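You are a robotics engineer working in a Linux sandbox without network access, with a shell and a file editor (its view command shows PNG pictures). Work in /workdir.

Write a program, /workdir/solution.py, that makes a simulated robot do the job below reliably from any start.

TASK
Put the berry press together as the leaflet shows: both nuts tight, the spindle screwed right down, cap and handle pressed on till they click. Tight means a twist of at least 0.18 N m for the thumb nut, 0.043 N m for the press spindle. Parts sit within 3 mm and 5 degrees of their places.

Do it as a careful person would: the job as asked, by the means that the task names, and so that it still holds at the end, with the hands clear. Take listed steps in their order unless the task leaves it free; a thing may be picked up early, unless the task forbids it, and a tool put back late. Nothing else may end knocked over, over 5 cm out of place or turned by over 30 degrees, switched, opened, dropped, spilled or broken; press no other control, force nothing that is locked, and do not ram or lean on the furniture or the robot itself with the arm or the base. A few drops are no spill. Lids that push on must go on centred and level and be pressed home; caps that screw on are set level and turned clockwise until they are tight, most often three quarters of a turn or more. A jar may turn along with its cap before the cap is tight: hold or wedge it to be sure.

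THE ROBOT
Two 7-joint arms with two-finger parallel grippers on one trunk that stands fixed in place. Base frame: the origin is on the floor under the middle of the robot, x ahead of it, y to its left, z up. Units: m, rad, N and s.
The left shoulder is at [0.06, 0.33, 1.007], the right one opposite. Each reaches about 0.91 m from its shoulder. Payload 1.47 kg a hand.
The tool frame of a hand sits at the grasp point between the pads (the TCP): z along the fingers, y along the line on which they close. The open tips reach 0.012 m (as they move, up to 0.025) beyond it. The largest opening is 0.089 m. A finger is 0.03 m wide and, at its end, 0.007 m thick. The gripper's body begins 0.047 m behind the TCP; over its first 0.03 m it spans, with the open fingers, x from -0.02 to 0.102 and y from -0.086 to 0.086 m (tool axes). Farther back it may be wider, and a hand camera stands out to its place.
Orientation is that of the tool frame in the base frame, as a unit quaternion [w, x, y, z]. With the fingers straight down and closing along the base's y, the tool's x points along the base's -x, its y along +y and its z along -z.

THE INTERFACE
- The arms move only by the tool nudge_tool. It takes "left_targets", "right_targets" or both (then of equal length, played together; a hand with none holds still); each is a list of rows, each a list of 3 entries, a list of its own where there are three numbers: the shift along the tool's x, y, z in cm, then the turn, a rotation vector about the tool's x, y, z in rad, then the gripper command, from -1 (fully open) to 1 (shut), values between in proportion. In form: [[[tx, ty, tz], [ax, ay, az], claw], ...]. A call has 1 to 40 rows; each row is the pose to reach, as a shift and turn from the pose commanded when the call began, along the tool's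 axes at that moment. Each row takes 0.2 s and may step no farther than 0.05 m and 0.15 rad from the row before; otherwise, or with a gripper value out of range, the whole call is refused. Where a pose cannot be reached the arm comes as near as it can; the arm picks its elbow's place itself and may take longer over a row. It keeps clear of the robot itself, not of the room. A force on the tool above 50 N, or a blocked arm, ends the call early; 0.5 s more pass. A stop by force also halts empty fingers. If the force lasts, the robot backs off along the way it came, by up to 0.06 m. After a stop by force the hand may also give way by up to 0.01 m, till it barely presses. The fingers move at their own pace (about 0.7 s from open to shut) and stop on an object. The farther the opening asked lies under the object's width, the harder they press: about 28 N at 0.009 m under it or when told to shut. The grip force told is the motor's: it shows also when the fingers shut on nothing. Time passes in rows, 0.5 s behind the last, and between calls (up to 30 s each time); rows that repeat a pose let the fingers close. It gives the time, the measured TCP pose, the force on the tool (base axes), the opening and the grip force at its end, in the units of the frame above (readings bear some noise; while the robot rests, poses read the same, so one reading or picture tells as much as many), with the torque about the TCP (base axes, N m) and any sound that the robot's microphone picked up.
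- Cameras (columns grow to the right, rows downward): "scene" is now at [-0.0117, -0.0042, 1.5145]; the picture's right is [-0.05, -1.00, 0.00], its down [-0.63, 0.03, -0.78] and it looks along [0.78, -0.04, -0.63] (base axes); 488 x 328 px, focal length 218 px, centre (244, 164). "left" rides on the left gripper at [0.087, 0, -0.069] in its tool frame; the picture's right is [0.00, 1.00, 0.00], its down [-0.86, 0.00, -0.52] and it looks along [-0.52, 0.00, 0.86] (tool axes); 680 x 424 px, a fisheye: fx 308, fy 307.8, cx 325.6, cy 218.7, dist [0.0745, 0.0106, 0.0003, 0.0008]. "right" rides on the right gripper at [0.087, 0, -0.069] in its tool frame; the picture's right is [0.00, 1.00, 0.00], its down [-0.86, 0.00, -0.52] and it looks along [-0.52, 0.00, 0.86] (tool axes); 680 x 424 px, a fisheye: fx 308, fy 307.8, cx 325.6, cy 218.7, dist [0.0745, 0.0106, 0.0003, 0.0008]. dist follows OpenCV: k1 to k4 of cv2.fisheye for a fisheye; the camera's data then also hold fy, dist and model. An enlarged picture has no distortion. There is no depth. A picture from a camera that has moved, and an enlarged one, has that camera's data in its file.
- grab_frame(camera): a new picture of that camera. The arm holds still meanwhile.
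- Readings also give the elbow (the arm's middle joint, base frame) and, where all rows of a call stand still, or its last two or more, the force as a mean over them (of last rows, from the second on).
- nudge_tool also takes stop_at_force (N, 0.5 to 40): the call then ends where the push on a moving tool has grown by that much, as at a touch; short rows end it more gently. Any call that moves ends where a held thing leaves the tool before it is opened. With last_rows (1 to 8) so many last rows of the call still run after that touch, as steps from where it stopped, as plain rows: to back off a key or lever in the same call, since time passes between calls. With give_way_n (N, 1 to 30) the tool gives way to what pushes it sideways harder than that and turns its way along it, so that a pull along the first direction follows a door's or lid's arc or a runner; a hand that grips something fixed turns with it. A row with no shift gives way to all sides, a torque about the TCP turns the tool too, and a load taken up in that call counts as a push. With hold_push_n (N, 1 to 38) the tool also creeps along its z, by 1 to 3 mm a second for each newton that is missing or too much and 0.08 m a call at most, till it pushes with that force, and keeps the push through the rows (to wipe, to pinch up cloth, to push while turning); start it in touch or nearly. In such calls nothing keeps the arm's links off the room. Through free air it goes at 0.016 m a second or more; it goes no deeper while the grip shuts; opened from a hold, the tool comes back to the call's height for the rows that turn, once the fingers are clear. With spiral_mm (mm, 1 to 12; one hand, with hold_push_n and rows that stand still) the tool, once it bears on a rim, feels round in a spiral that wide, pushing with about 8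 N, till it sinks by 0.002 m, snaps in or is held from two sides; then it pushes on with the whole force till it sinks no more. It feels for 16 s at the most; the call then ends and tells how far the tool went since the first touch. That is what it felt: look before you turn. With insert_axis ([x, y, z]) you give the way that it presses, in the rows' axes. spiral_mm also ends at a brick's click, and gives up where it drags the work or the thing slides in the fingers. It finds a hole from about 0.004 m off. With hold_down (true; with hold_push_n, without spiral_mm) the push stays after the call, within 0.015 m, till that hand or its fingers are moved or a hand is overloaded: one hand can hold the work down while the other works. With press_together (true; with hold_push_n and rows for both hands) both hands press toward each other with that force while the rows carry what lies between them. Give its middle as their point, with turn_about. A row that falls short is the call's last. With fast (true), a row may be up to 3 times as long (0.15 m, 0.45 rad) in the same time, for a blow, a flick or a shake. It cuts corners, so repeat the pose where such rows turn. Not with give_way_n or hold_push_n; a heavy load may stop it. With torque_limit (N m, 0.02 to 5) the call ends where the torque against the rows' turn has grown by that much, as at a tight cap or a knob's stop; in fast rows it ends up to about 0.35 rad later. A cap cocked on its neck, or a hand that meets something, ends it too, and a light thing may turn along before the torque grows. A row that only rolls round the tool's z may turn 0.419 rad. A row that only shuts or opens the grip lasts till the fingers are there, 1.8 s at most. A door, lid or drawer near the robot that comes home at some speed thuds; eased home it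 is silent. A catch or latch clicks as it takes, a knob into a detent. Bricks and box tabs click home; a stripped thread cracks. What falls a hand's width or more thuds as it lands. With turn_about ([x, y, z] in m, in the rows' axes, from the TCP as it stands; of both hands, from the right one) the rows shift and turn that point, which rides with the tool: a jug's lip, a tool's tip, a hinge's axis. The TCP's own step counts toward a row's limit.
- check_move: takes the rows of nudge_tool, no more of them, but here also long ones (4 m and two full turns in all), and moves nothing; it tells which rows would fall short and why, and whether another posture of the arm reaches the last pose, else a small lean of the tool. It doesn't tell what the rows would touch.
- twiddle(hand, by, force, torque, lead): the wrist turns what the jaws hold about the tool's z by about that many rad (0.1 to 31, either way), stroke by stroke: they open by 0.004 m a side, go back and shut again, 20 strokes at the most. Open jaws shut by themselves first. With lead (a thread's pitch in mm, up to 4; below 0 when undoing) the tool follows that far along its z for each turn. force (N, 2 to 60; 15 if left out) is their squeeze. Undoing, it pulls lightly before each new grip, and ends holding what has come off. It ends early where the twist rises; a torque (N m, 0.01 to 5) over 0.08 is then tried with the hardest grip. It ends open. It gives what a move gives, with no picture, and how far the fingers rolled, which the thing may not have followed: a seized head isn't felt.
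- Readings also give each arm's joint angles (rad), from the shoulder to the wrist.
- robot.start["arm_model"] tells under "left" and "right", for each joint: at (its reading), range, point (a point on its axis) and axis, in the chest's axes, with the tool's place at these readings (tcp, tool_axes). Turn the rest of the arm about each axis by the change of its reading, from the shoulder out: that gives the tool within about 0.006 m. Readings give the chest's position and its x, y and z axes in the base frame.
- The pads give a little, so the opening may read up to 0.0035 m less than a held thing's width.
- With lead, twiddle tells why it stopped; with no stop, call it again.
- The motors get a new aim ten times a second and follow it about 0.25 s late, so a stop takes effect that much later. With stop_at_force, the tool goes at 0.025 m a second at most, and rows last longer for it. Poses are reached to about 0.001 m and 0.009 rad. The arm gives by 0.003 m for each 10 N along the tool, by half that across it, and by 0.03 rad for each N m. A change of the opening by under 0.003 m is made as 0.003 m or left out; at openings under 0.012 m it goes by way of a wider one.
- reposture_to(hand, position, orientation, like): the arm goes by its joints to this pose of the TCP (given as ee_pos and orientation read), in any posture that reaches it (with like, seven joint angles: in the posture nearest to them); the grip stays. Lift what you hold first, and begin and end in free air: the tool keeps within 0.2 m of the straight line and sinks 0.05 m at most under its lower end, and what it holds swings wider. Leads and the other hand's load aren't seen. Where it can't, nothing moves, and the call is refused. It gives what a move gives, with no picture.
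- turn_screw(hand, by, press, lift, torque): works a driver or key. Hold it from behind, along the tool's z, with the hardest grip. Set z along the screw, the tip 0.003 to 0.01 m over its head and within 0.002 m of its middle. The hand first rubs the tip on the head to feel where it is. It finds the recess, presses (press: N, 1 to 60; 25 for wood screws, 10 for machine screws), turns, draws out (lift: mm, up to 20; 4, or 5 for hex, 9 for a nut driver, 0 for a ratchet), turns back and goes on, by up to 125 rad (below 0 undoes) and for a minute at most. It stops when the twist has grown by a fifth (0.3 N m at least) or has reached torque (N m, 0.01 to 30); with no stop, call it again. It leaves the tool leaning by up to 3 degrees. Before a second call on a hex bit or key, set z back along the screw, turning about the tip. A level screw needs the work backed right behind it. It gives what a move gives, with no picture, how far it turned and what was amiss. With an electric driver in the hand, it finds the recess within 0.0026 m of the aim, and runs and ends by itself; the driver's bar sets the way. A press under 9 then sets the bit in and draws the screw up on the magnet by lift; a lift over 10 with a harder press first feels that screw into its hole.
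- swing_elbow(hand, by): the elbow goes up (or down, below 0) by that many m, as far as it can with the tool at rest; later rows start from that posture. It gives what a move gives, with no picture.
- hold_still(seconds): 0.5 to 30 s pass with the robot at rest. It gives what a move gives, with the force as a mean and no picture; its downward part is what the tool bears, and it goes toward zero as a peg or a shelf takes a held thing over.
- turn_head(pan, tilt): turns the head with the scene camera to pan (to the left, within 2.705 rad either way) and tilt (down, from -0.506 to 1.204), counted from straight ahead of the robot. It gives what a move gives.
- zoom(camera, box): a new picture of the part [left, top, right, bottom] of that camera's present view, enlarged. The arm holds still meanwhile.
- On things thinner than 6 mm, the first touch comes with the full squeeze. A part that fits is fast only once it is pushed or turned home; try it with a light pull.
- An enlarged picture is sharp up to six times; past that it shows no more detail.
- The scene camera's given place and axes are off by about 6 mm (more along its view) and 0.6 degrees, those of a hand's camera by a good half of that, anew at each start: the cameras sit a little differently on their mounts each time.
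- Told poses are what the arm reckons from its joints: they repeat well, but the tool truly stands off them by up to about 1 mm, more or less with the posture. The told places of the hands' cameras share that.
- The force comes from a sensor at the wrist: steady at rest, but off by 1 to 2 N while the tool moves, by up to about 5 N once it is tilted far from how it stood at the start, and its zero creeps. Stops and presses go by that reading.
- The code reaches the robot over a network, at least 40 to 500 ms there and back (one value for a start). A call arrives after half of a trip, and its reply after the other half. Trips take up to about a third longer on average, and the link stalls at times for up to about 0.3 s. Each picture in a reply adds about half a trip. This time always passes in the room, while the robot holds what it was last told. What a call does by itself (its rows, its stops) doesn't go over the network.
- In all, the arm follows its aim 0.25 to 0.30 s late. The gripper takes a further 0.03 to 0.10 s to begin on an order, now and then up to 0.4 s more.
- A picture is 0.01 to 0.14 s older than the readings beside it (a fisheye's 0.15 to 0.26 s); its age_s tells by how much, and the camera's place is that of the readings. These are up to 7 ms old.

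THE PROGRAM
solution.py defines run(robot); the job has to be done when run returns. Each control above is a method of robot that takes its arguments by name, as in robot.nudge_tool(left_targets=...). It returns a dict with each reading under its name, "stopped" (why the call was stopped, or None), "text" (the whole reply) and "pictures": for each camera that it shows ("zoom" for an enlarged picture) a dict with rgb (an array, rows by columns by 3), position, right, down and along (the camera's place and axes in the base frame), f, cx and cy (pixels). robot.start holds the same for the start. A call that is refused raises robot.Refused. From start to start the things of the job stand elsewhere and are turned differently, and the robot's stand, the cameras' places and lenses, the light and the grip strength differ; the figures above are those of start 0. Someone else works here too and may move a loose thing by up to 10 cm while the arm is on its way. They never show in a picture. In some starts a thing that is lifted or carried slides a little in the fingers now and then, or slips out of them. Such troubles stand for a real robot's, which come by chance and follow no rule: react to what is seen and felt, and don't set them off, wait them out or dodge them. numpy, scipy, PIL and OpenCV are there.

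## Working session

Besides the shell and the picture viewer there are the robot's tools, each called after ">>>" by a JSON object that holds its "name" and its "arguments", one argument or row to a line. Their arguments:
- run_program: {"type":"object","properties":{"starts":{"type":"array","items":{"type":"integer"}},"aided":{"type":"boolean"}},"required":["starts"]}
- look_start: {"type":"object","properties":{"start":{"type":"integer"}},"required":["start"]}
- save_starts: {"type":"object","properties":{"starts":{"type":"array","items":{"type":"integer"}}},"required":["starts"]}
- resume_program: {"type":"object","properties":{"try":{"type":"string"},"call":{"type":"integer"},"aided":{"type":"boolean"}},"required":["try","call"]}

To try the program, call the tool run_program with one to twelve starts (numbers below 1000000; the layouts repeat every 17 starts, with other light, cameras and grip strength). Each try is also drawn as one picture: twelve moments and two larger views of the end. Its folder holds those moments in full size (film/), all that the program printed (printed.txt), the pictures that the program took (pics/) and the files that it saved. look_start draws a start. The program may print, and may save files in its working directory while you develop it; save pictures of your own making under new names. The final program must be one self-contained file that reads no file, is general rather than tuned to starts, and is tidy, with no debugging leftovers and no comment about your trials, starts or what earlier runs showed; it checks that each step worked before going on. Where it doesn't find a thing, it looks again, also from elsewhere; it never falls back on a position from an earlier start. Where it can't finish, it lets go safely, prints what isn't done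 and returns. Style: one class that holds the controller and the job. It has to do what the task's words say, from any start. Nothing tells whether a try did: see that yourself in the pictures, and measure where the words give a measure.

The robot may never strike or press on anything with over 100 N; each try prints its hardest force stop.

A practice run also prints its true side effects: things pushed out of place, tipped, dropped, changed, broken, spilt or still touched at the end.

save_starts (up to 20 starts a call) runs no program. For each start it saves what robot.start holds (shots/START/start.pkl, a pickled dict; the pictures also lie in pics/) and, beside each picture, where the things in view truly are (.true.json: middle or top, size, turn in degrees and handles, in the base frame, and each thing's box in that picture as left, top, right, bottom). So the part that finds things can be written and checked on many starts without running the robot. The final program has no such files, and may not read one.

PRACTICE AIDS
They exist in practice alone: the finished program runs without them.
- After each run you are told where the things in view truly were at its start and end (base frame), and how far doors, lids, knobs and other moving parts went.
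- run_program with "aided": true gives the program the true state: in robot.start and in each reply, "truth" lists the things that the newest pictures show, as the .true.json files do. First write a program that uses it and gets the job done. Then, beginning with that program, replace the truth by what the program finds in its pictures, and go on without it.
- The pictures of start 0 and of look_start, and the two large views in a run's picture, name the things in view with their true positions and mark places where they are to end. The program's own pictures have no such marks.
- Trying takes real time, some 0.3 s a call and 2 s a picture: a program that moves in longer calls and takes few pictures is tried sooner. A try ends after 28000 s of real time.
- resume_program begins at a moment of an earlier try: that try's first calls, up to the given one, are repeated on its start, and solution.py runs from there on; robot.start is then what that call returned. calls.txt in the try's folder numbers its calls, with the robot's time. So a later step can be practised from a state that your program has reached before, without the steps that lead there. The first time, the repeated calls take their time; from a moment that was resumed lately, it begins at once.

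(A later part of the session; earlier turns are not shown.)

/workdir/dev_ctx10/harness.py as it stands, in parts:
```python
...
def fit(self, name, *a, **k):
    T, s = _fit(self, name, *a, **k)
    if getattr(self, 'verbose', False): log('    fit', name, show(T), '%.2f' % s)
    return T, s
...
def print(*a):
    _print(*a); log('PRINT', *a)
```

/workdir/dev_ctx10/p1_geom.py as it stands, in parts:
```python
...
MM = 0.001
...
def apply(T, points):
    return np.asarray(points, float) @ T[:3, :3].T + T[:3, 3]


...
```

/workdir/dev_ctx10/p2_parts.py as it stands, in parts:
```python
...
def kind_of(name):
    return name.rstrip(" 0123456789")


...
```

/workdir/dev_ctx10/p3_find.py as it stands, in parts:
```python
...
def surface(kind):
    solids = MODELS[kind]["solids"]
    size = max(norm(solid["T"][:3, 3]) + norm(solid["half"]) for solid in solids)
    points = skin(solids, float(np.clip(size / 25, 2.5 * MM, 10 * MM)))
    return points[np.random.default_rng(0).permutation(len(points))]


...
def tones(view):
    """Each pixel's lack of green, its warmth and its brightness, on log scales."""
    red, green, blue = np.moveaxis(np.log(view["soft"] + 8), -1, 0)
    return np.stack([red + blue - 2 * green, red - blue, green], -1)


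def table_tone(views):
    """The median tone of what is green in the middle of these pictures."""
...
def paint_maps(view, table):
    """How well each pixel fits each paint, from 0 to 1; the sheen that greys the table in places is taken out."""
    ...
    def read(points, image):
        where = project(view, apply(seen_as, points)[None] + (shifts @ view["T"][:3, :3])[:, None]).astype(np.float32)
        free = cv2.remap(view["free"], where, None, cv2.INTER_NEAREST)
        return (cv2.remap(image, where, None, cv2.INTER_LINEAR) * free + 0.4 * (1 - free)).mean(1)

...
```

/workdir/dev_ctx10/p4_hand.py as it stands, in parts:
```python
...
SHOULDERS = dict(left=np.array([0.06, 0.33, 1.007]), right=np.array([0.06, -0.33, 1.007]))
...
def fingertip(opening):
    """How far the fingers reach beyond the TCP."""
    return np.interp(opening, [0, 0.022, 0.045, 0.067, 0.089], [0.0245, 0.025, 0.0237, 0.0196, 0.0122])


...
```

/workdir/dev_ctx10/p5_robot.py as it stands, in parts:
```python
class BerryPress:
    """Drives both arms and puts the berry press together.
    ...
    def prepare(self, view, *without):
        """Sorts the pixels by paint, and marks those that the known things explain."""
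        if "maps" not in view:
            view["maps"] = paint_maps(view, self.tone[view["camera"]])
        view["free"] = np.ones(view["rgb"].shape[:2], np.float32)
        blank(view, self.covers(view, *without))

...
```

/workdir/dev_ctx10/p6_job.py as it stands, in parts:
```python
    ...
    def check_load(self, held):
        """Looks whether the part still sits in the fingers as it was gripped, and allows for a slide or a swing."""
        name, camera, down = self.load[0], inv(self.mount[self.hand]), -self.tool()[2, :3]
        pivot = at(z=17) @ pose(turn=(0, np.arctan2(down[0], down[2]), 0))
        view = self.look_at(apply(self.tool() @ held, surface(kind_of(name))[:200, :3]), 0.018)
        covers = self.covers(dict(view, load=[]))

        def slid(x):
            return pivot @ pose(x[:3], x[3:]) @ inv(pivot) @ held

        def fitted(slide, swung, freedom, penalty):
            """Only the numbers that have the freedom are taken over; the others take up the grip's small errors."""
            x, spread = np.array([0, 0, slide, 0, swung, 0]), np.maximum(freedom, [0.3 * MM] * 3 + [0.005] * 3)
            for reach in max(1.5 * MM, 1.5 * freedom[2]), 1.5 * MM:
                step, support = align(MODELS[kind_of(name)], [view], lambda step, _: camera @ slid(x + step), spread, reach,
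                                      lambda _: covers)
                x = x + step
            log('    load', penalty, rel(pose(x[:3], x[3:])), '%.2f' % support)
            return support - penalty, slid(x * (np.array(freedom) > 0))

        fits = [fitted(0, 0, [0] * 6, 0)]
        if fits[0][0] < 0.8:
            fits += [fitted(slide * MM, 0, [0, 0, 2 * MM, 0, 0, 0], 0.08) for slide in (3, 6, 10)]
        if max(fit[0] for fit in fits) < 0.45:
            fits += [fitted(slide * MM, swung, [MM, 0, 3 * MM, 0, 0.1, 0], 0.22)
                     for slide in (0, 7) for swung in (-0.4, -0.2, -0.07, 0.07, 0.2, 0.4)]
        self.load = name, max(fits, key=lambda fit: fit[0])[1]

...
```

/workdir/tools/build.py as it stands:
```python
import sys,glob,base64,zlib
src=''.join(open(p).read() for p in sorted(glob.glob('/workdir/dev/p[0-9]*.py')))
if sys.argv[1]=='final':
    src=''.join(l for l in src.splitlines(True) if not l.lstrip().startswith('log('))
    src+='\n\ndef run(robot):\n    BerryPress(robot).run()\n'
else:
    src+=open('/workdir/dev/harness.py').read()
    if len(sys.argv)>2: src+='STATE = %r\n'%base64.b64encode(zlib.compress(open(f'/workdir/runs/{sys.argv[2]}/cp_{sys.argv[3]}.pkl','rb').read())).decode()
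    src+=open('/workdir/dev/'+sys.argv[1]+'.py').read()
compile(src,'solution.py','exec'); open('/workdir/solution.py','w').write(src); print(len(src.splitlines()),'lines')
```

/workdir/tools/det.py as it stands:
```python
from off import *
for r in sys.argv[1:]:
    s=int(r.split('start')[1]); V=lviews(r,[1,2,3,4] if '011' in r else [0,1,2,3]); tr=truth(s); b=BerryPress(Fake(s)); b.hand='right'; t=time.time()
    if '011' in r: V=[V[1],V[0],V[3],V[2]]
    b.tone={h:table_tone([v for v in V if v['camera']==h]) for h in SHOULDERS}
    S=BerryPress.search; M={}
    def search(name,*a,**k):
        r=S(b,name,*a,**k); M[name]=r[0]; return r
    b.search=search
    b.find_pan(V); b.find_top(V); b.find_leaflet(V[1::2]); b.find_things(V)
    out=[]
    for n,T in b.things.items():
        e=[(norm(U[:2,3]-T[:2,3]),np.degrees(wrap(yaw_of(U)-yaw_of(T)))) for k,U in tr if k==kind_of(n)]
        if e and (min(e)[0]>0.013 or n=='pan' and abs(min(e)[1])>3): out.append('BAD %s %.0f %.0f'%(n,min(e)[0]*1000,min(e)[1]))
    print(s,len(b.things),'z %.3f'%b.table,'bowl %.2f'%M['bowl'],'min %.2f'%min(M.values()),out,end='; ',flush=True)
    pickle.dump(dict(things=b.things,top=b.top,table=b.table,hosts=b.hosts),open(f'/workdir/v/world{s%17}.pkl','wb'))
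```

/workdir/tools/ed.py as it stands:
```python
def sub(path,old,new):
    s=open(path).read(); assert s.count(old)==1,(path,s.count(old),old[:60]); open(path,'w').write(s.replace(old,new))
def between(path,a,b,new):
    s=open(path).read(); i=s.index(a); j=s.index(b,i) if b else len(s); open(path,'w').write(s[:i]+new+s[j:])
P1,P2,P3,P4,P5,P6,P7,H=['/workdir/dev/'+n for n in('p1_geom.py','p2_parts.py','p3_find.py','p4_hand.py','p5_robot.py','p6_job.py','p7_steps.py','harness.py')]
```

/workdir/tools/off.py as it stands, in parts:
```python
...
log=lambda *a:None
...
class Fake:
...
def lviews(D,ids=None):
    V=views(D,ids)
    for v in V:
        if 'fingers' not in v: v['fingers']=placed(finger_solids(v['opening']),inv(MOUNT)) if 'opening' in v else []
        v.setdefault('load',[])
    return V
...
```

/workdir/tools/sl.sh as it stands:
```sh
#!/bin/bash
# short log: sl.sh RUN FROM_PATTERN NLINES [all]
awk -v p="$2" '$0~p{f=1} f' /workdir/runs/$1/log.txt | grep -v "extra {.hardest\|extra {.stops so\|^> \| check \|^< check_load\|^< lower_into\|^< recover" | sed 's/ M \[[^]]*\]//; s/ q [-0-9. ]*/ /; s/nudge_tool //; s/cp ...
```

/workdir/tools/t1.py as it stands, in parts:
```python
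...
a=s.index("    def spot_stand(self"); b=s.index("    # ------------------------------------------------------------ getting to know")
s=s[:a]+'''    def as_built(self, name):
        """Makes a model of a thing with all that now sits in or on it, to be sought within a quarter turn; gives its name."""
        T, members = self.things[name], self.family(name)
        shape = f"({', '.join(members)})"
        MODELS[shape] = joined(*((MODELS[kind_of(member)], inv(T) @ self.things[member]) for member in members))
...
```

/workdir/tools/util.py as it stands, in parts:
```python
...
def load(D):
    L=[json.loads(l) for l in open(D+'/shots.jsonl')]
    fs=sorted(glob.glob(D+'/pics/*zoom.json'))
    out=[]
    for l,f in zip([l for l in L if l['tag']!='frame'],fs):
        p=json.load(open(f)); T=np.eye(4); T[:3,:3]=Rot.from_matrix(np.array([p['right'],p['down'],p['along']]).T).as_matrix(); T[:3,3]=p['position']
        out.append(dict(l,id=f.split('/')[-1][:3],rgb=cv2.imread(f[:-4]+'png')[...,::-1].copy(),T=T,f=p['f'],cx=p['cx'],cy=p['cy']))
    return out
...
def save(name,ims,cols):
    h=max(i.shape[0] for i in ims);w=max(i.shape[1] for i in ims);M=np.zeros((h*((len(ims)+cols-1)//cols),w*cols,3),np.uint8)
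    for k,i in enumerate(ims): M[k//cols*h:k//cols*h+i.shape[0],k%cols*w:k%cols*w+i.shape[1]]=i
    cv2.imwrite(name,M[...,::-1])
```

View /workdir/runs/043_start131/film.png

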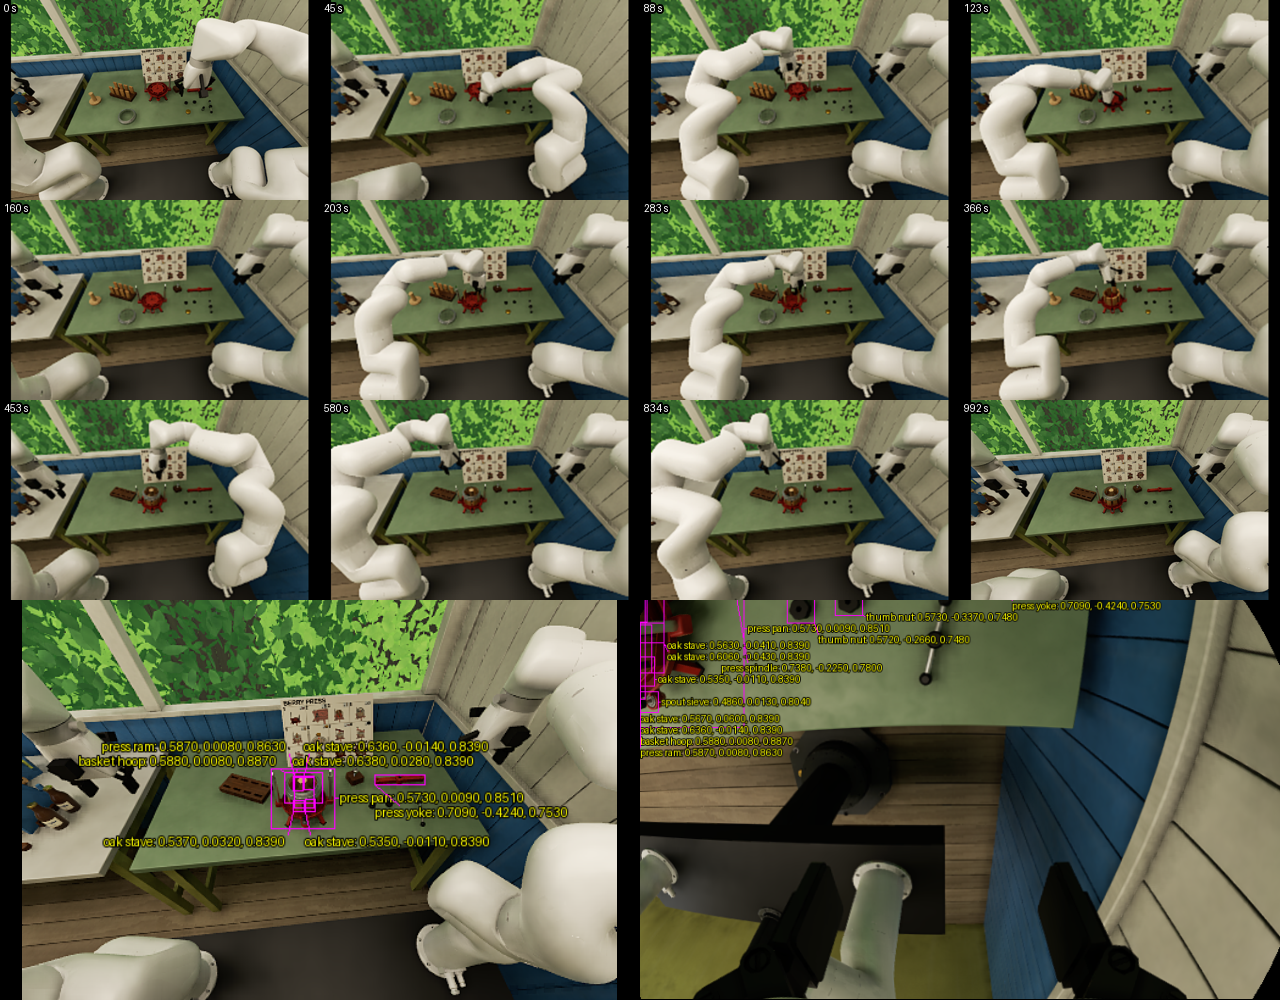

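```bash
cd /workdir; cat > /tmp/a.py <<'E'
from off import *
from PIL import Image
def sh(r,ids,f,n=3,s=430):
    C=lviews('/workdir/runs/'+r,ids); ims=[cv2.resize((255*(v['rgb']/255.)**(1/1.4)).astype(np.uint8),(s,s),interpolation=cv2.INTER_AREA) for v in C]
    Image.fromarray(np.vstack([np.hstack(ims[i:i+n]) for i in range(0,len(ims),n)])).save(f)
sh('043_start131',[59,60,61,71,72,73],'/workdir/v/a.png')
r='/workdir/runs/043_start123'
V=lviews(r,[0,1,2,3]); b=BerryPress(Fake(123)); b.hand='right'
b.tone={h:table_tone([v for v in V if v['camera']==h]) for h in SHOULDERS}; print(b.tone)
v=V[2]; b.prepare(v)
m=v['maps']
im=np.hstack([(255*(v['rgb']/255.)**(1/1.3)).astype(np.uint8),(255*np.dstack([m['black'],m['table']*0.5,m['steel']])).astype(np.uint8)])
Image.fromarray(im).save('/workdir/v/b.png')
E
tools/py /tmp/a.py
```

```text
{'left': array([-0.4024,  0.2271,  4.9714], dtype=float32), 'right': array([-0.276 ,  0.3049,  4.2532], dtype=float32)}
```

View /workdir/v/a.png

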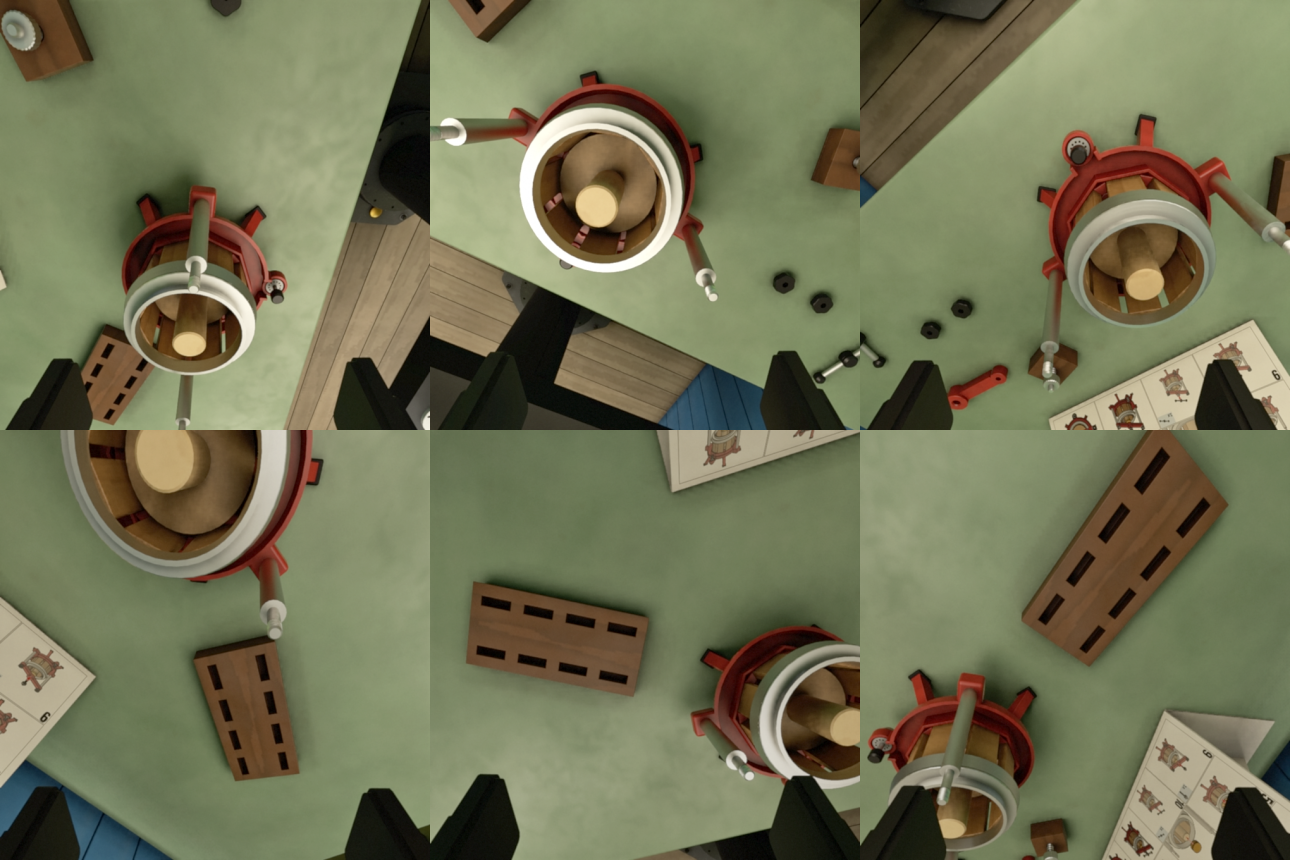

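View /workdir/v/b.png

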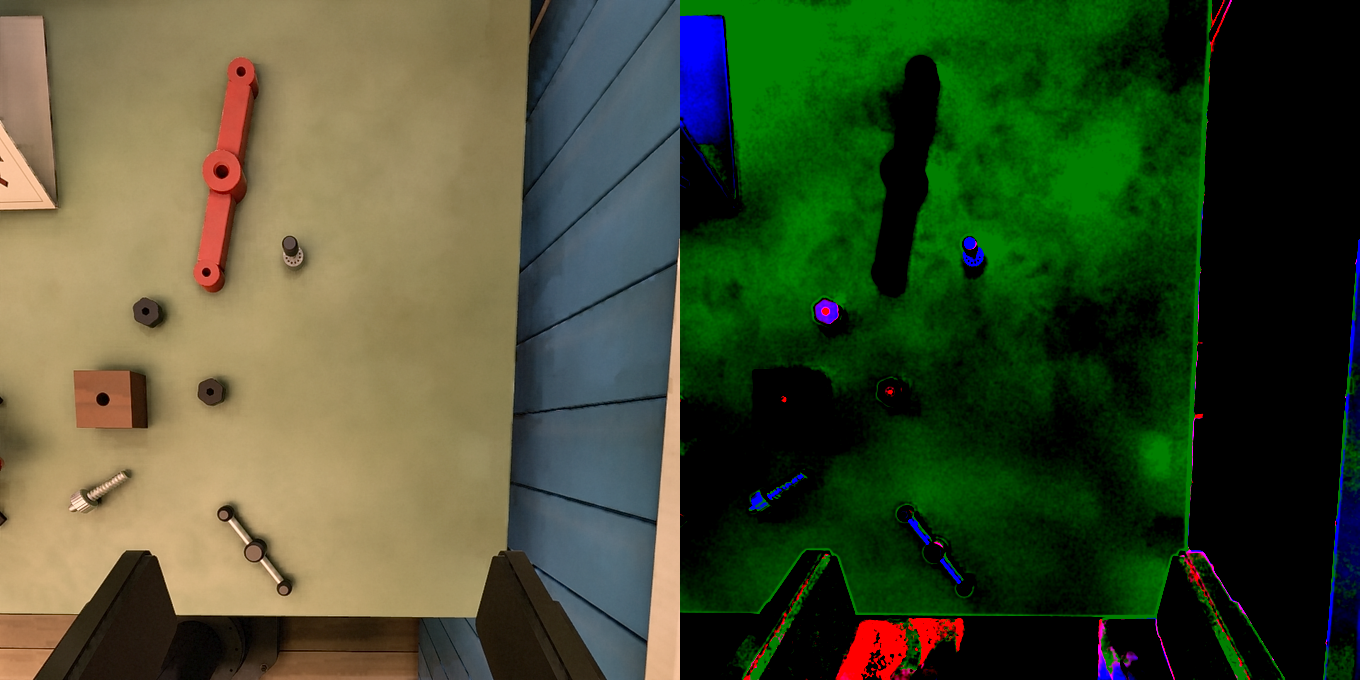

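```bash
cd /workdir; cat > /tmp/a.py <<'E'
from off import *
def mode(views):
    every = np.vstack([tones(view)[200:560:4, ::4].reshape(-1, 3) for view in views])
    every = every[(every[:, 0] < -0.05) & (every[:, 2] > 3.5)]
    some = every[::max(len(every)//200,1)]
    counts = [(np.abs(every - t) < [0.08, 0.12, 0.5]).all(1).sum() for t in some]
    tone = some[np.argmax(counts)]
    for _ in range(3):
        near=(np.abs(every - tone) < [0.15, 0.25, 0.9]).all(1)
        tone = np.median(every[near], axis=0)
    return tone, near.sum()/(2*90*170)
out=[]
for r in sorted(glob.glob('/workdir/runs/0[24][3570]_start*')):
    try: V=lviews(r,[0,1,2,3])
    except Exception as e: continue
    if len(V)<4 or [v['camera'] for v in V]!=['left']*2+['right']*2 or abs(V[0]['f']-386)>3: continue
    for h in 0,2:
        a=table_tone(V[h:h+2]); m,s=mode(V[h:h+2]); out.append((np.abs(a-m)[:2].max(),r[-12:],h,a.round(2).tolist(),m.round(2).tolist(),round(s,2)))
out.sort(reverse=True)
for o in out[:10]: print('%.2f'%o[0],o[1],o[2],*['%.2f'%x for x in o[3]],'|',*['%.2f'%x for x in o[4]],o[5])
M=np.array([o[4] for o in out]); print(len(M),M.min(0),M.max(0),M.mean(0),M.std(0),'share',min(o[5] for o in out))
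E
tools/py /tmp/a.py
```

```text
0.31 043_start123 2 -0.28 0.30 4.25 | -0.32 0.62 4.90 0.75
0.02 043_start129 2 -0.30 0.02 4.82 | -0.29 0.02 4.85 0.66
0.01 040_start113 2 -0.46 0.13 4.77 | -0.47 0.13 4.78 0.65
0.01 040_start119 2 -0.48 0.11 4.78 | -0.49 0.11 4.79 0.66
0.01 /027_start85 2 -0.53 0.28 4.74 | -0.54 0.29 4.74 0.67
0.01 040_start121 2 -0.46 0.25 4.67 | -0.47 0.25 4.68 0.65
0.01 040_start114 2 -0.51 0.24 4.74 | -0.52 0.24 4.74 0.68
0.01 043_start132 2 -0.49 0.14 4.90 | -0.50 0.15 4.92 0.71
0.01 040_start118 2 -0.47 0.16 4.66 | -0.48 0.16 4.67 0.65
0.01 043_start124 2 -0.47 0.20 4.84 | -0.48 0.20 4.85 0.68
104 [-0.56  0.01  4.56] [-0.29  0.62  5.17] [-0.4388  0.1943  4.8516] [0.0479 0.0801 0.1212] share 0.49
```

```bash
cd /workdir; cat > /tmp/p.py <<'E'
from ed import *
between(P3,'def table_tone(views):','def paint_maps(','''def table_tone(views):
    """The commonest greenish tone in the middle of these pictures."""
    every = np.vstack([tones(view)[200:560:4, ::4].reshape(-1, 3) for view in views])
    every = every[(every[:, 0] < -0.05) & (every[:, 2] > 3.5)]
    if not len(every):
        raise RuntimeError("the table was not seen")
    tone = max(every[::100], key=lambda tone: (np.abs(every - tone) < [0.08, 0.12, 0.5]).all(1).sum())
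    for _ in range(3):
        tone = np.median(every[(np.abs(every - tone) < [0.15, 0.25, 0.9]).all(1)], axis=0)
    return tone


''')
E
tools/py /tmp/p.py; nproc; cp -r v/world*.pkl /tmp/; (tools/py tools/det.py /workdir/runs/043_start12[3-6] > /tmp/d1 2>&1 & tools/py tools/det.py /workdir/runs/043_start12[7-9] /workdir/runs/043_start130 > /tmp/d2 2>&1 & tools/py tools/det.py /workdir/runs/043_start13[1-4] > /tmp/d3 2>&1; wait); cat /tmp/d1 /tmp/d2 /tmp/d3; echo; for s in 126; do tools/sl.sh 043_start$s "===== put the ram" 70 | cut -c1-150; done
```

```text
2
123 21 z 0.732 bowl 0.66 min 0.48 []; 124 21 z 0.731 bowl 0.66 min 0.52 []; 125 21 z 0.740 bowl 0.57 min 0.54 []; 126 21 z 0.743 bowl 0.65 min 0.43 []; 127 21 z 0.741 bowl 0.71 min 0.46 []; 128 21 z 0.746 bowl 0.65 min 0.39 []; 129 21 z 0.735 bowl 0.71 min 0.56 []; 130 21 z 0.747 bowl 0.63 min 0.55 []; 131 21 z 0.736 bowl 0.65 min 0.14 []; 132 21 z 0.737 bowl 0.65 min 0.54 []; 133 21 z 0.733 bowl 0.60 min 0.46 []; 134 21 z 0.734 bowl 0.53 min 0.49 []; 
===== put the ram in
  #203 picture 54 left f=1106
    locate ram 0.85
< locate True ram [636.6 411.6 739.4 yaw 12.8 tilt 0.0] d [1.24 -0.13 -0.83 | -0.00 0.00 -0.00]
  #205 t=434 left n=7 {'sf': 5} pos [636.5, 411.3, 838.4] F [0.3, -0.4, 0.1] op 42.2 
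< take  held [0.12 0.00 99.35 | 180.00 -0.00 0.00]
  #207 t=438 left n=9 {'sf': 18} pos [636.3, 411.1, 878.9] F [0.2, 0.1, -1.5] op 31.6 
  #209 picture 55 left f=664
    load 0 [-0.09 -0.11 0.29 | 0.22 -0.09 0.00] 0.28
    load 0.08 [-0.05 -0.17 2.24 | 0.15 0.06 0.00] 0.28
    load 0.08 [-0.02 -0.19 6.46 | 0.12 0.54 0.00] 0.42
    load 0.08 [-0.02 -0.18 9.99 | 0.11 0.07 0.00] 0.38
    load 0.22 [0.52 0.03 -1.12 | 0.09 -21.98 0.02] 0.13
    load 0.22 [0.15 0.32 0.84 | -0.13 -9.74 -0.01] 0.18
    load 0.22 [-0.59 -0.15 1.68 | 0.02 1.74 -0.00] 0.34
    load 0.22 [-1.18 -0.19 1.71 | 0.01 6.79 -0.00] 0.24
    load 0.22 [-1.68 -0.25 1.91 | 0.14 10.99 -0.01] 0.29
    load 0.22 [-1.25 0.05 0.88 | 0.30 23.78 -0.06] 0.27
    load 0.22 [1.11 0.21 5.92 | 0.04 -23.99 -0.06] 0.21
    load 0.22 [0.62 0.12 6.08 | -0.15 -8.34 -0.01] 0.17
    load 0.22 [-0.74 -0.16 7.13 | 0.16 1.04 -0.00] 0.43
    load 0.22 [-1.00 -0.01 7.69 | -0.24 4.91 0.01] 0.27
    load 0.22 [-0.33 0.13 6.77 | 0.02 8.21 -0.00] 0.31
    load 0.22 [0.05 0.07 6.14 | 0.15 24.36 -0.03] 0.21
  #210 picture 56 left f=552
    locate pan 0.85
< locate True pan [546.1 -39.1 739.5 yaw -84.2 tilt 0.1] d [0.19 0.00 -0.55 | 0.05 -0.10 0.03]
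  #212 t=456 left n=40 {'sf': 4} pos [546.0, -39.3, 936.3] F [0.4, 0.1, -1.2] op 31.6 
  #213 t=457 left n=14 {'sf': 4} pos [546.8, -38.8, 934.2] F [0.4, -0.3, 0.3] op 31.6 STOP row 4 (left hand): asked
OFF ram True [0.27 0.47 16.35 | 0.02 0.07 -0.05]
  #214 t=459 left n=15 {'sf': 8} pos [547.1, -39.1, 934.1] F [0.1, -0.1, 0.3] op 31.6 STOP row 5 (left hand): asked
OFF ram True [0.69 0.43 16.25 | 0.02 0.07 -0.05]
  #215 t=464 left n=18 {'sf': 18} pos [546.5, -39.0, 1023.2] F [0.5, -0.2, -1.6] op 31.6 
  #217 picture 57 left f=664
    load 0 [-0.17 -0.13 0.19 | 0.11 -0.08 -0.00] 0.25
    load 0.08 [-0.12 -0.16 2.52 | 0.07 0.16 -0.00] 0.29
    load 0.08 [-0.09 -0.18 6.90 | 0.06 0.36 -0.00] 0.42
    load 0.08 [-0.08 -0.10 9.32 | 0.12 0.01 0.00] 0.39
    load 0.22 [-0.27 0.42 0.20 | -0.17 -22.47 -0.03] 0.19
    load 0.22 [0.78 0.08 1.06 | -0.54 -8.77 -0.04] 0.17
    load 0.22 [-0.95 -0.20 2.69 | -0.01 1.81 -0.00] 0.33
    load 0.22 [-1.79 -0.26 2.81 | -0.19 5.18 0.01] 0.25
    load 0.22 [-1.36 -0.31 2.57 | 0.15 10.36 -0.01] 0.29
    load 0.22 [-0.83 0.23 0.50 | -0.33 22.21 0.06] 0.25
    load 0.22 [0.05 0.30 5.61 | 0.15 -21.12 0.03] 0.20
    load 0.22 [0.13 0.09 6.73 | -0.48 -8.00 -0.04] 0.21
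    load 0.22 [-0.53 -0.16 7.39 | 0.08 0.65 -0.00] 0.41
    load 0.22 [-1.14 -0.15 8.09 | -0.16 5.25 0.01] 0.26
    load 0.22 [-1.40 -0.03 8.04 | -0.00 8.61 0.00] 0.30
    load 0.22 [-0.36 0.11 6.50 | 0.09 22.40 -0.02] 0.22
  #218 picture 58 left f=573
    locate pan 0.88
< locate True pan [546.3 -39.0 739.9 yaw -84.2 tilt 0.1] d [0.19 0.01 0.34 | -0.01 -0.01 0.01]
  #220 t=477 left n=40 {'sf': 4} pos [546.3, -39.3, 935.8] F [0.6, -0.2, -1.6] op 31.6 
  #221 t=479 left n=14 {'sf': 4} pos [546.3, -39.2, 934.5] F [0.4, -0.4, 0.1] op 31.6 STOP row 5 (left hand): asked
OFF ram True [0.54 0.12 15.88 | 0.25 -0.20 -0.06]
  #222 t=481 left n=14 {'sf': 8} pos [546.4, -38.9, 934.2] F [-0.2, 0.2, 0.1] op 31.6 STOP row 5 (left hand): asked
OFF ram True [0.43 0.42 15.58 | 0.25 -0.20 -0.06]
  #223 t=498 left n=3 {'hold_push_n': 7, 'spiral_mm': 3, 'insert_axis': [-0.003095179777358837, 0.0032271448066267046, 0.9999900026492979]} pos [549.2
     extra {'the left tool went since the first touch': [0.003, 0.0001, -0.0008]}
  #224 t=500 left n=13 {'sf': 5} pos [548.5, -39.7, 933.3] F [0.3, 0.5, 1.0] op 31.6 STOP row 4 (left hand): asked
OFF ram True [2.36 1.06 14.68 | 0.21 -0.09 0.67]
  #225 t=504 left n=19 {'sf': 18} pos [548.9, -40.4, 1024.6] F [0.3, -0.1, -1.6] op 31.6 
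  #227 picture 59 left f=664
    load 0 [-0.12 -0.08 0.12 | 0.04 0.20 0.00] 0.26
    load 0.08 [-0.05 -0.09 3.05 | -0.03 0.25 -0.00] 0.38
    load 0.08 [-0.40 -0.19 7.39 | -0.21 -0.10 -0.00] 0.43
    load 0.08 [-0.36 -0.11 9.01 | -0.15 -0.37 -0.00] 0.41
    load 0.22 [0.71 -0.15 -0.17 | 0.01 -23.69 0.02] 0.15
    load 0.22 [1.57 0.08 1.21 | -0.26 -8.31 -0.02] 0.16
```

```bash
cd /workdir; tools/sl.sh 043_start126 "===== put the ram" 200 | grep -v "    load" | sed -n '30,62p' | cut -c1-150; cat > /tmp/a.py <<'E'
from off import *
from PIL import Image
C=lviews('/workdir/runs/043_start126',[55])+lviews('/workdir/runs/043_start127',[v for v in range(40,70)])
C=[C[0]]+[v for v in C[1:] if v['state']['load'] and v['state']['load'][0]=='ram'][:1]
Image.fromarray(np.hstack([cv2.resize((255*(v['rgb']/255.)**(1/1.4)).astype(np.uint8),(400,400),interpolation=cv2.INTER_AREA) for v in C])).save('/workdir/v/a.png')
E
tools/py /tmp/a.py; grep -n "^HOLDS" -A14 dev/p2_parts.py
```

```text
OFF ram True [2.36 1.06 14.68 | 0.21 -0.09 0.67]
  #225 t=504 left n=19 {'sf': 18} pos [548.9, -40.4, 1024.6] F [0.3, -0.1, -1.6] op 31.6 
  #227 picture 59 left f=664
  #228 picture 60 left f=568
    locate pan 0.88
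< locate True pan [546.2 -39.3 739.9 yaw -84.2 tilt 0.1] d [-0.07 -0.25 0.06 | -0.03 0.01 0.02]
  #230 t=518 left n=40 {'sf': 4} pos [546.0, -38.6, 938.2] F [0.4, 0.2, -1.3] op 31.6 
  #231 t=520 left n=15 {'sf': 4} pos [546.7, -39.2, 933.7] F [0.8, 0.1, -0.5] op 31.6 STOP row 6 (left hand): asked
OFF ram True [-0.13 0.01 14.53 | -0.02 0.32 0.03]
  #232 t=522 left n=14 {'sf': 8} pos [546.3, -39.5, 933.2] F [0.2, -0.2, 0.5] op 31.6 STOP row 5 (left hand): asked
OFF ram True [0.28 -0.06 14.02 | 0.20 0.03 0.03]
  #233 t=540 left n=3 {'hold_push_n': 7, 'spiral_mm': 4, 'insert_axis': [0.0006702748126733959, 0.0018847727568308626, 0.9999979991796637]} pos [542.8
     extra {'the left tool went since the first touch': [-0.0032, -0.0004, -0.0004]}
  #234 t=541 left n=13 {'sf': 5} pos [542.5, -40.2, 932.8] F [1.5, -0.2, 0.9] op 31.6 STOP row 3 (left hand): asked
OFF ram True [-1.67 -3.25 13.62 | 0.06 -0.26 1.12]
  #235 t=546 left n=19 {'sf': 18} pos [542.3, -40.0, 1024.8] F [0.7, 0.0, -1.5] op 31.6 
  #237 picture 61 left f=664
  #238 picture 62 left f=576
    locate pan 0.89
< locate True pan [546.1 -39.1 739.9 yaw -84.2 tilt 0.1] d [-0.12 0.16 -0.04 | 0.00 0.02 -0.02]
  #240 t=559 left n=40 {'sf': 4} pos [546.5, -39.2, 935.5] F [0.6, -0.2, -1.3] op 31.6 
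  #241 t=561 left n=14 {'sf': 4} pos [546.6, -38.5, 933.0] F [0.1, 0.0, -0.4] op 31.6 STOP row 5 (left hand): asked
OFF ram True [-0.48 0.23 15.42 | -0.12 0.26 0.06]
  #242 t=563 left n=14 {'sf': 8} pos [547.2, -39.2, 932.6] F [0.6, 0.1, 0.2] op 31.6 STOP row 5 (left hand): asked
OFF ram True [0.62 0.14 15.02 | -0.08 0.15 0.06]
  #243 t=580 left n=3 {'hold_push_n': 7, 'spiral_mm': 5, 'insert_axis': [0.0030992582988692923, -0.0032253094756472486, 0.9999899959383509]} pos [548.
     extra {'the left tool went since the first touch': [0.0026, -0.0033, 0.0001]}
  #244 t=582 left n=14 {'sf': 5} pos [548.8, -42.8, 932.8] F [-0.3, 1.6, 1.0] op 31.6 STOP row 3 (left hand): asked
OFF ram True [4.24 -0.71 15.22 | 0.43 0.09 2.27]
  #245 t=586 left n=19 {'sf': 18} pos [548.8, -43.5, 1023.3] F [0.5, 0.0, -1.3] op 31.6 
PRINT Trouble: the ram did not go into its place

  #246 t=589 left n=9 {'sf': 18} pos [549.1, -43.5, 1063.1] F [0.2, 0.1, -1.1] op 31.6 
191:HOLDS = dict(sieve=[(at(z=33.6), 16, 19), (at(z=6.5), 22, 18)],
192-             stave=[(at(z=87, degrees=90), 10, 15), (at(z=78), 34, 12)],
193-             hoop=[(at(0, 53.2, 26) @ pose(turn=(-0.18, 0, 0)), 5.6, 19),
194-                   (at(0, 66, 3) @ pose(turn=(0.3, 0, 0)) @ UPSIDE_DOWN, 9, 19)],
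195-             ram=[(at(z=88), 32.6, 12), (at(z=45), 32.6, 12)],
196-             cap=[(at(z=6), 39.1, 19.3)],
197-             yoke=[(at(z=12), 40, 14.5), (at(42, 0, 10), 23.6, 16), (at(68, 0, 10), 23.6, 16),
198-                   (at(42, 0, 9.3) @ ON_SIDE, 18.6, 16)],
199-             nut=[(at(z=11), 30, 17.5), (at(z=11, degrees=-30), 30, 17.5), (at(z=2.5, degrees=-30), 17.6, 22.5)],
200-             spindle=[(at(z=55), 25, 18), (at(z=30), 11.5, 18), (at(z=36) @ ON_SIDE, 72.1, 12)],
201-             handle=[(at(z=8), 24, 18.5), (at(55, 0, 9.5), 17.8, 18), (at(55, 0, 9.5) @ ON_SIDE, 17, 18)])
202-LEANS = dict(sieve=20, stave=20, ram=20, yoke=20)
```

View /workdir/v/a.png

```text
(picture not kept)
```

```bash
cd /workdir; cat > /tmp/p.py <<'E'
from ed import *
sub(P6,'''        if max(fit[0] for fit in fits) < 0.45:
            fits += [fitted(slide * MM, swung,''','''        if max(fit[0] for fit in fits) < 0.45:
            most = fingertip(self.span) - apply(held, surface(kind_of(name))[:, :3])[:, 2].min()
            fits += [fitted(slide, 0, [0, 0, 2 * MM, 0, 0, 0], 0.15) for slide in np.arange(14 * MM, min(most, 0.035), 4 * MM)]
            fits += [fitted(slide * MM, swung,''')
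E
tools/py /tmp/p.py; cat > /tmp/a.py <<'E'
from off import *
import off,copy,re
n=0
for r in sorted(glob.glob('/workdir/runs/04[03]_start*')):
    L=open(r+'/log.txt').read()
    ids=[]
    for m in re.finditer(r'picture (\d+) \w+ f=\d+\n(?:> \w+.*\n)?((?:    load .*\n)+)',L):
        n+=1
        if '0.22 [' in m.group(2): ids.append(int(m.group(1)))
    for i,v in zip(ids,lviews(r,ids) if ids else []):
        b=BerryPress(Fake(0)); b.__dict__.update(copy.deepcopy(v['state'])); b.hand=v['camera']; b.tool=lambda:v['tool']; b.look_at=lambda *a:v
        held=b.load[1]; got=[]; off.log=lambda *a: got.append((float(a[3])-a[1],a[1],a[2],a[3]))
        b.span=v['state'].get('span',0.03)
        b.check_load(held); print(r[-8:],i,b.load[0],'%.2f'%got[0][0],max(got)[1:])
print(n)
E
tools/py /tmp/a.py
```

```text
start114 75 spindle 0.44 (0, '[0.19 -0.08 0.11 | -0.72 -0.03 0.00]', '0.44')
start122 67 nut 1 0.37 (0, '[0.71 0.06 0.13 | -0.10 -0.16 0.04]', '0.37')
start125 74 nut 1 0.34 (0, '[-0.09 -0.05 -0.11 | -0.08 -0.05 0.07]', '0.34')
start125 77 nut 2 0.44 (0, '[0.27 -0.11 -0.29 | 0.00 -0.30 0.00]', '0.44')
start126 55 ram 0.28 (0.15, '[-0.00 -0.21 22.94 | 0.18 0.33 0.00]', '0.83')
start126 57 ram 0.42 (0.15, '[-0.11 -0.19 16.51 | 0.11 0.15 -0.00]', '0.83')
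start126 59 ram 0.42 (0.15, '[-0.38 -0.14 15.04 | -0.18 -0.20 -0.00]', '0.82')
start126 61 ram 0.41 (0.15, '[-0.06 -0.16 14.07 | -0.04 1.22 -0.00]', '0.85')
start126 63 ram 0.39 (0.15, '[-0.46 -0.13 15.28 | -0.11 -0.79 -0.00]', '0.85')
start127 67 nut 1 0.33 (0, '[0.18 0.03 -0.28 | -0.08 -0.09 0.04]', '0.33')
start127 70 nut 2 0.30 (0, '[0.17 -0.02 -0.32 | -0.03 -0.10 0.04]', '0.30')
start128 74 nut 2 0.40 (0, '[-0.34 0.04 -0.62 | -0.05 -0.09 0.08]', '0.40')
start129 75 nut 1 0.40 (0, '[0.39 -0.03 -0.01 | -0.02 -0.20 0.01]', '0.40')
start130 39 stave 3 0.29 (0.22, '[-0.51 -0.08 -0.63 | 0.18 -1.96 -0.02]', '0.67')
start132 67 nut 1 0.37 (0, '[-0.41 -0.20 -0.58 | -0.04 -0.04 0.06]', '0.37')
start133 25 stave 3 0.44 (0.22, '[-0.53 -0.06 -0.88 | 0.06 0.98 -0.02]', '0.70')
start133 87 nut 1 0.40 (0, '[0.48 0.05 -0.34 | -0.05 -0.32 0.02]', '0.40')
start133 109 handle 0.44 (0, '[-0.04 -0.08 -0.57 | 0.07 0.30 0.34]', '0.44')
428
```

```bash
cd /workdir; rm -rf dev_ctx10; cp -r dev dev_ctx10; python3 tools/build.py final; cp solution.py final_candidate_c.txt; grep -c "log(" solution.py; grep -n "log(" solution.py; awk 'length>130' solution.py | wc -l; tools/py -m pyflakes solution.py 2>/dev/null | head; tools/py tools/dry.py 4 12; head -20 solution.py
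```

```text
2053 lines
1
536:    red, green, blue = np.moveaxis(np.log(view["soft"] + 8), -1, 0)
0
4 t16 short 0 spindle:r3 pull l [-47. -65.] sieve:r10 s5:l20 hoop:l10 ram:l0 cap:l0 yoke:r20 yoke:r0 nut1:r0 nut2:r0 spindle:r23 spindle:r0 handle:r0
12 t8 short 0 pull l [-119.   53.] sieve:r0 s2:l20 s1:l20 hoop:l10 ram:l0 cap:r0 yoke:r0 nut1:r0 nut2:r0 nut2:l0 spindle:r0 handle:r0
"""Puts the berry press together as its leaflet shows.

The parts are known by their shapes and colours. They are found with the hands' cameras, and each is looked at
closely before it is gripped, once more in the fingers, and again in its seat. Seats and tops are felt by force,
screws are turned to a torque, and the push fits are pressed until they are heard to click.
"""
import bisect
import functools
import itertools

import cv2
import numpy as np
from scipy import ndimage, spatial
from scipy.spatial.transform import Rotation

MM = 0.001
UP = np.array([0.0, 0.0, 1.0])
EYE = np.eye(4)
```

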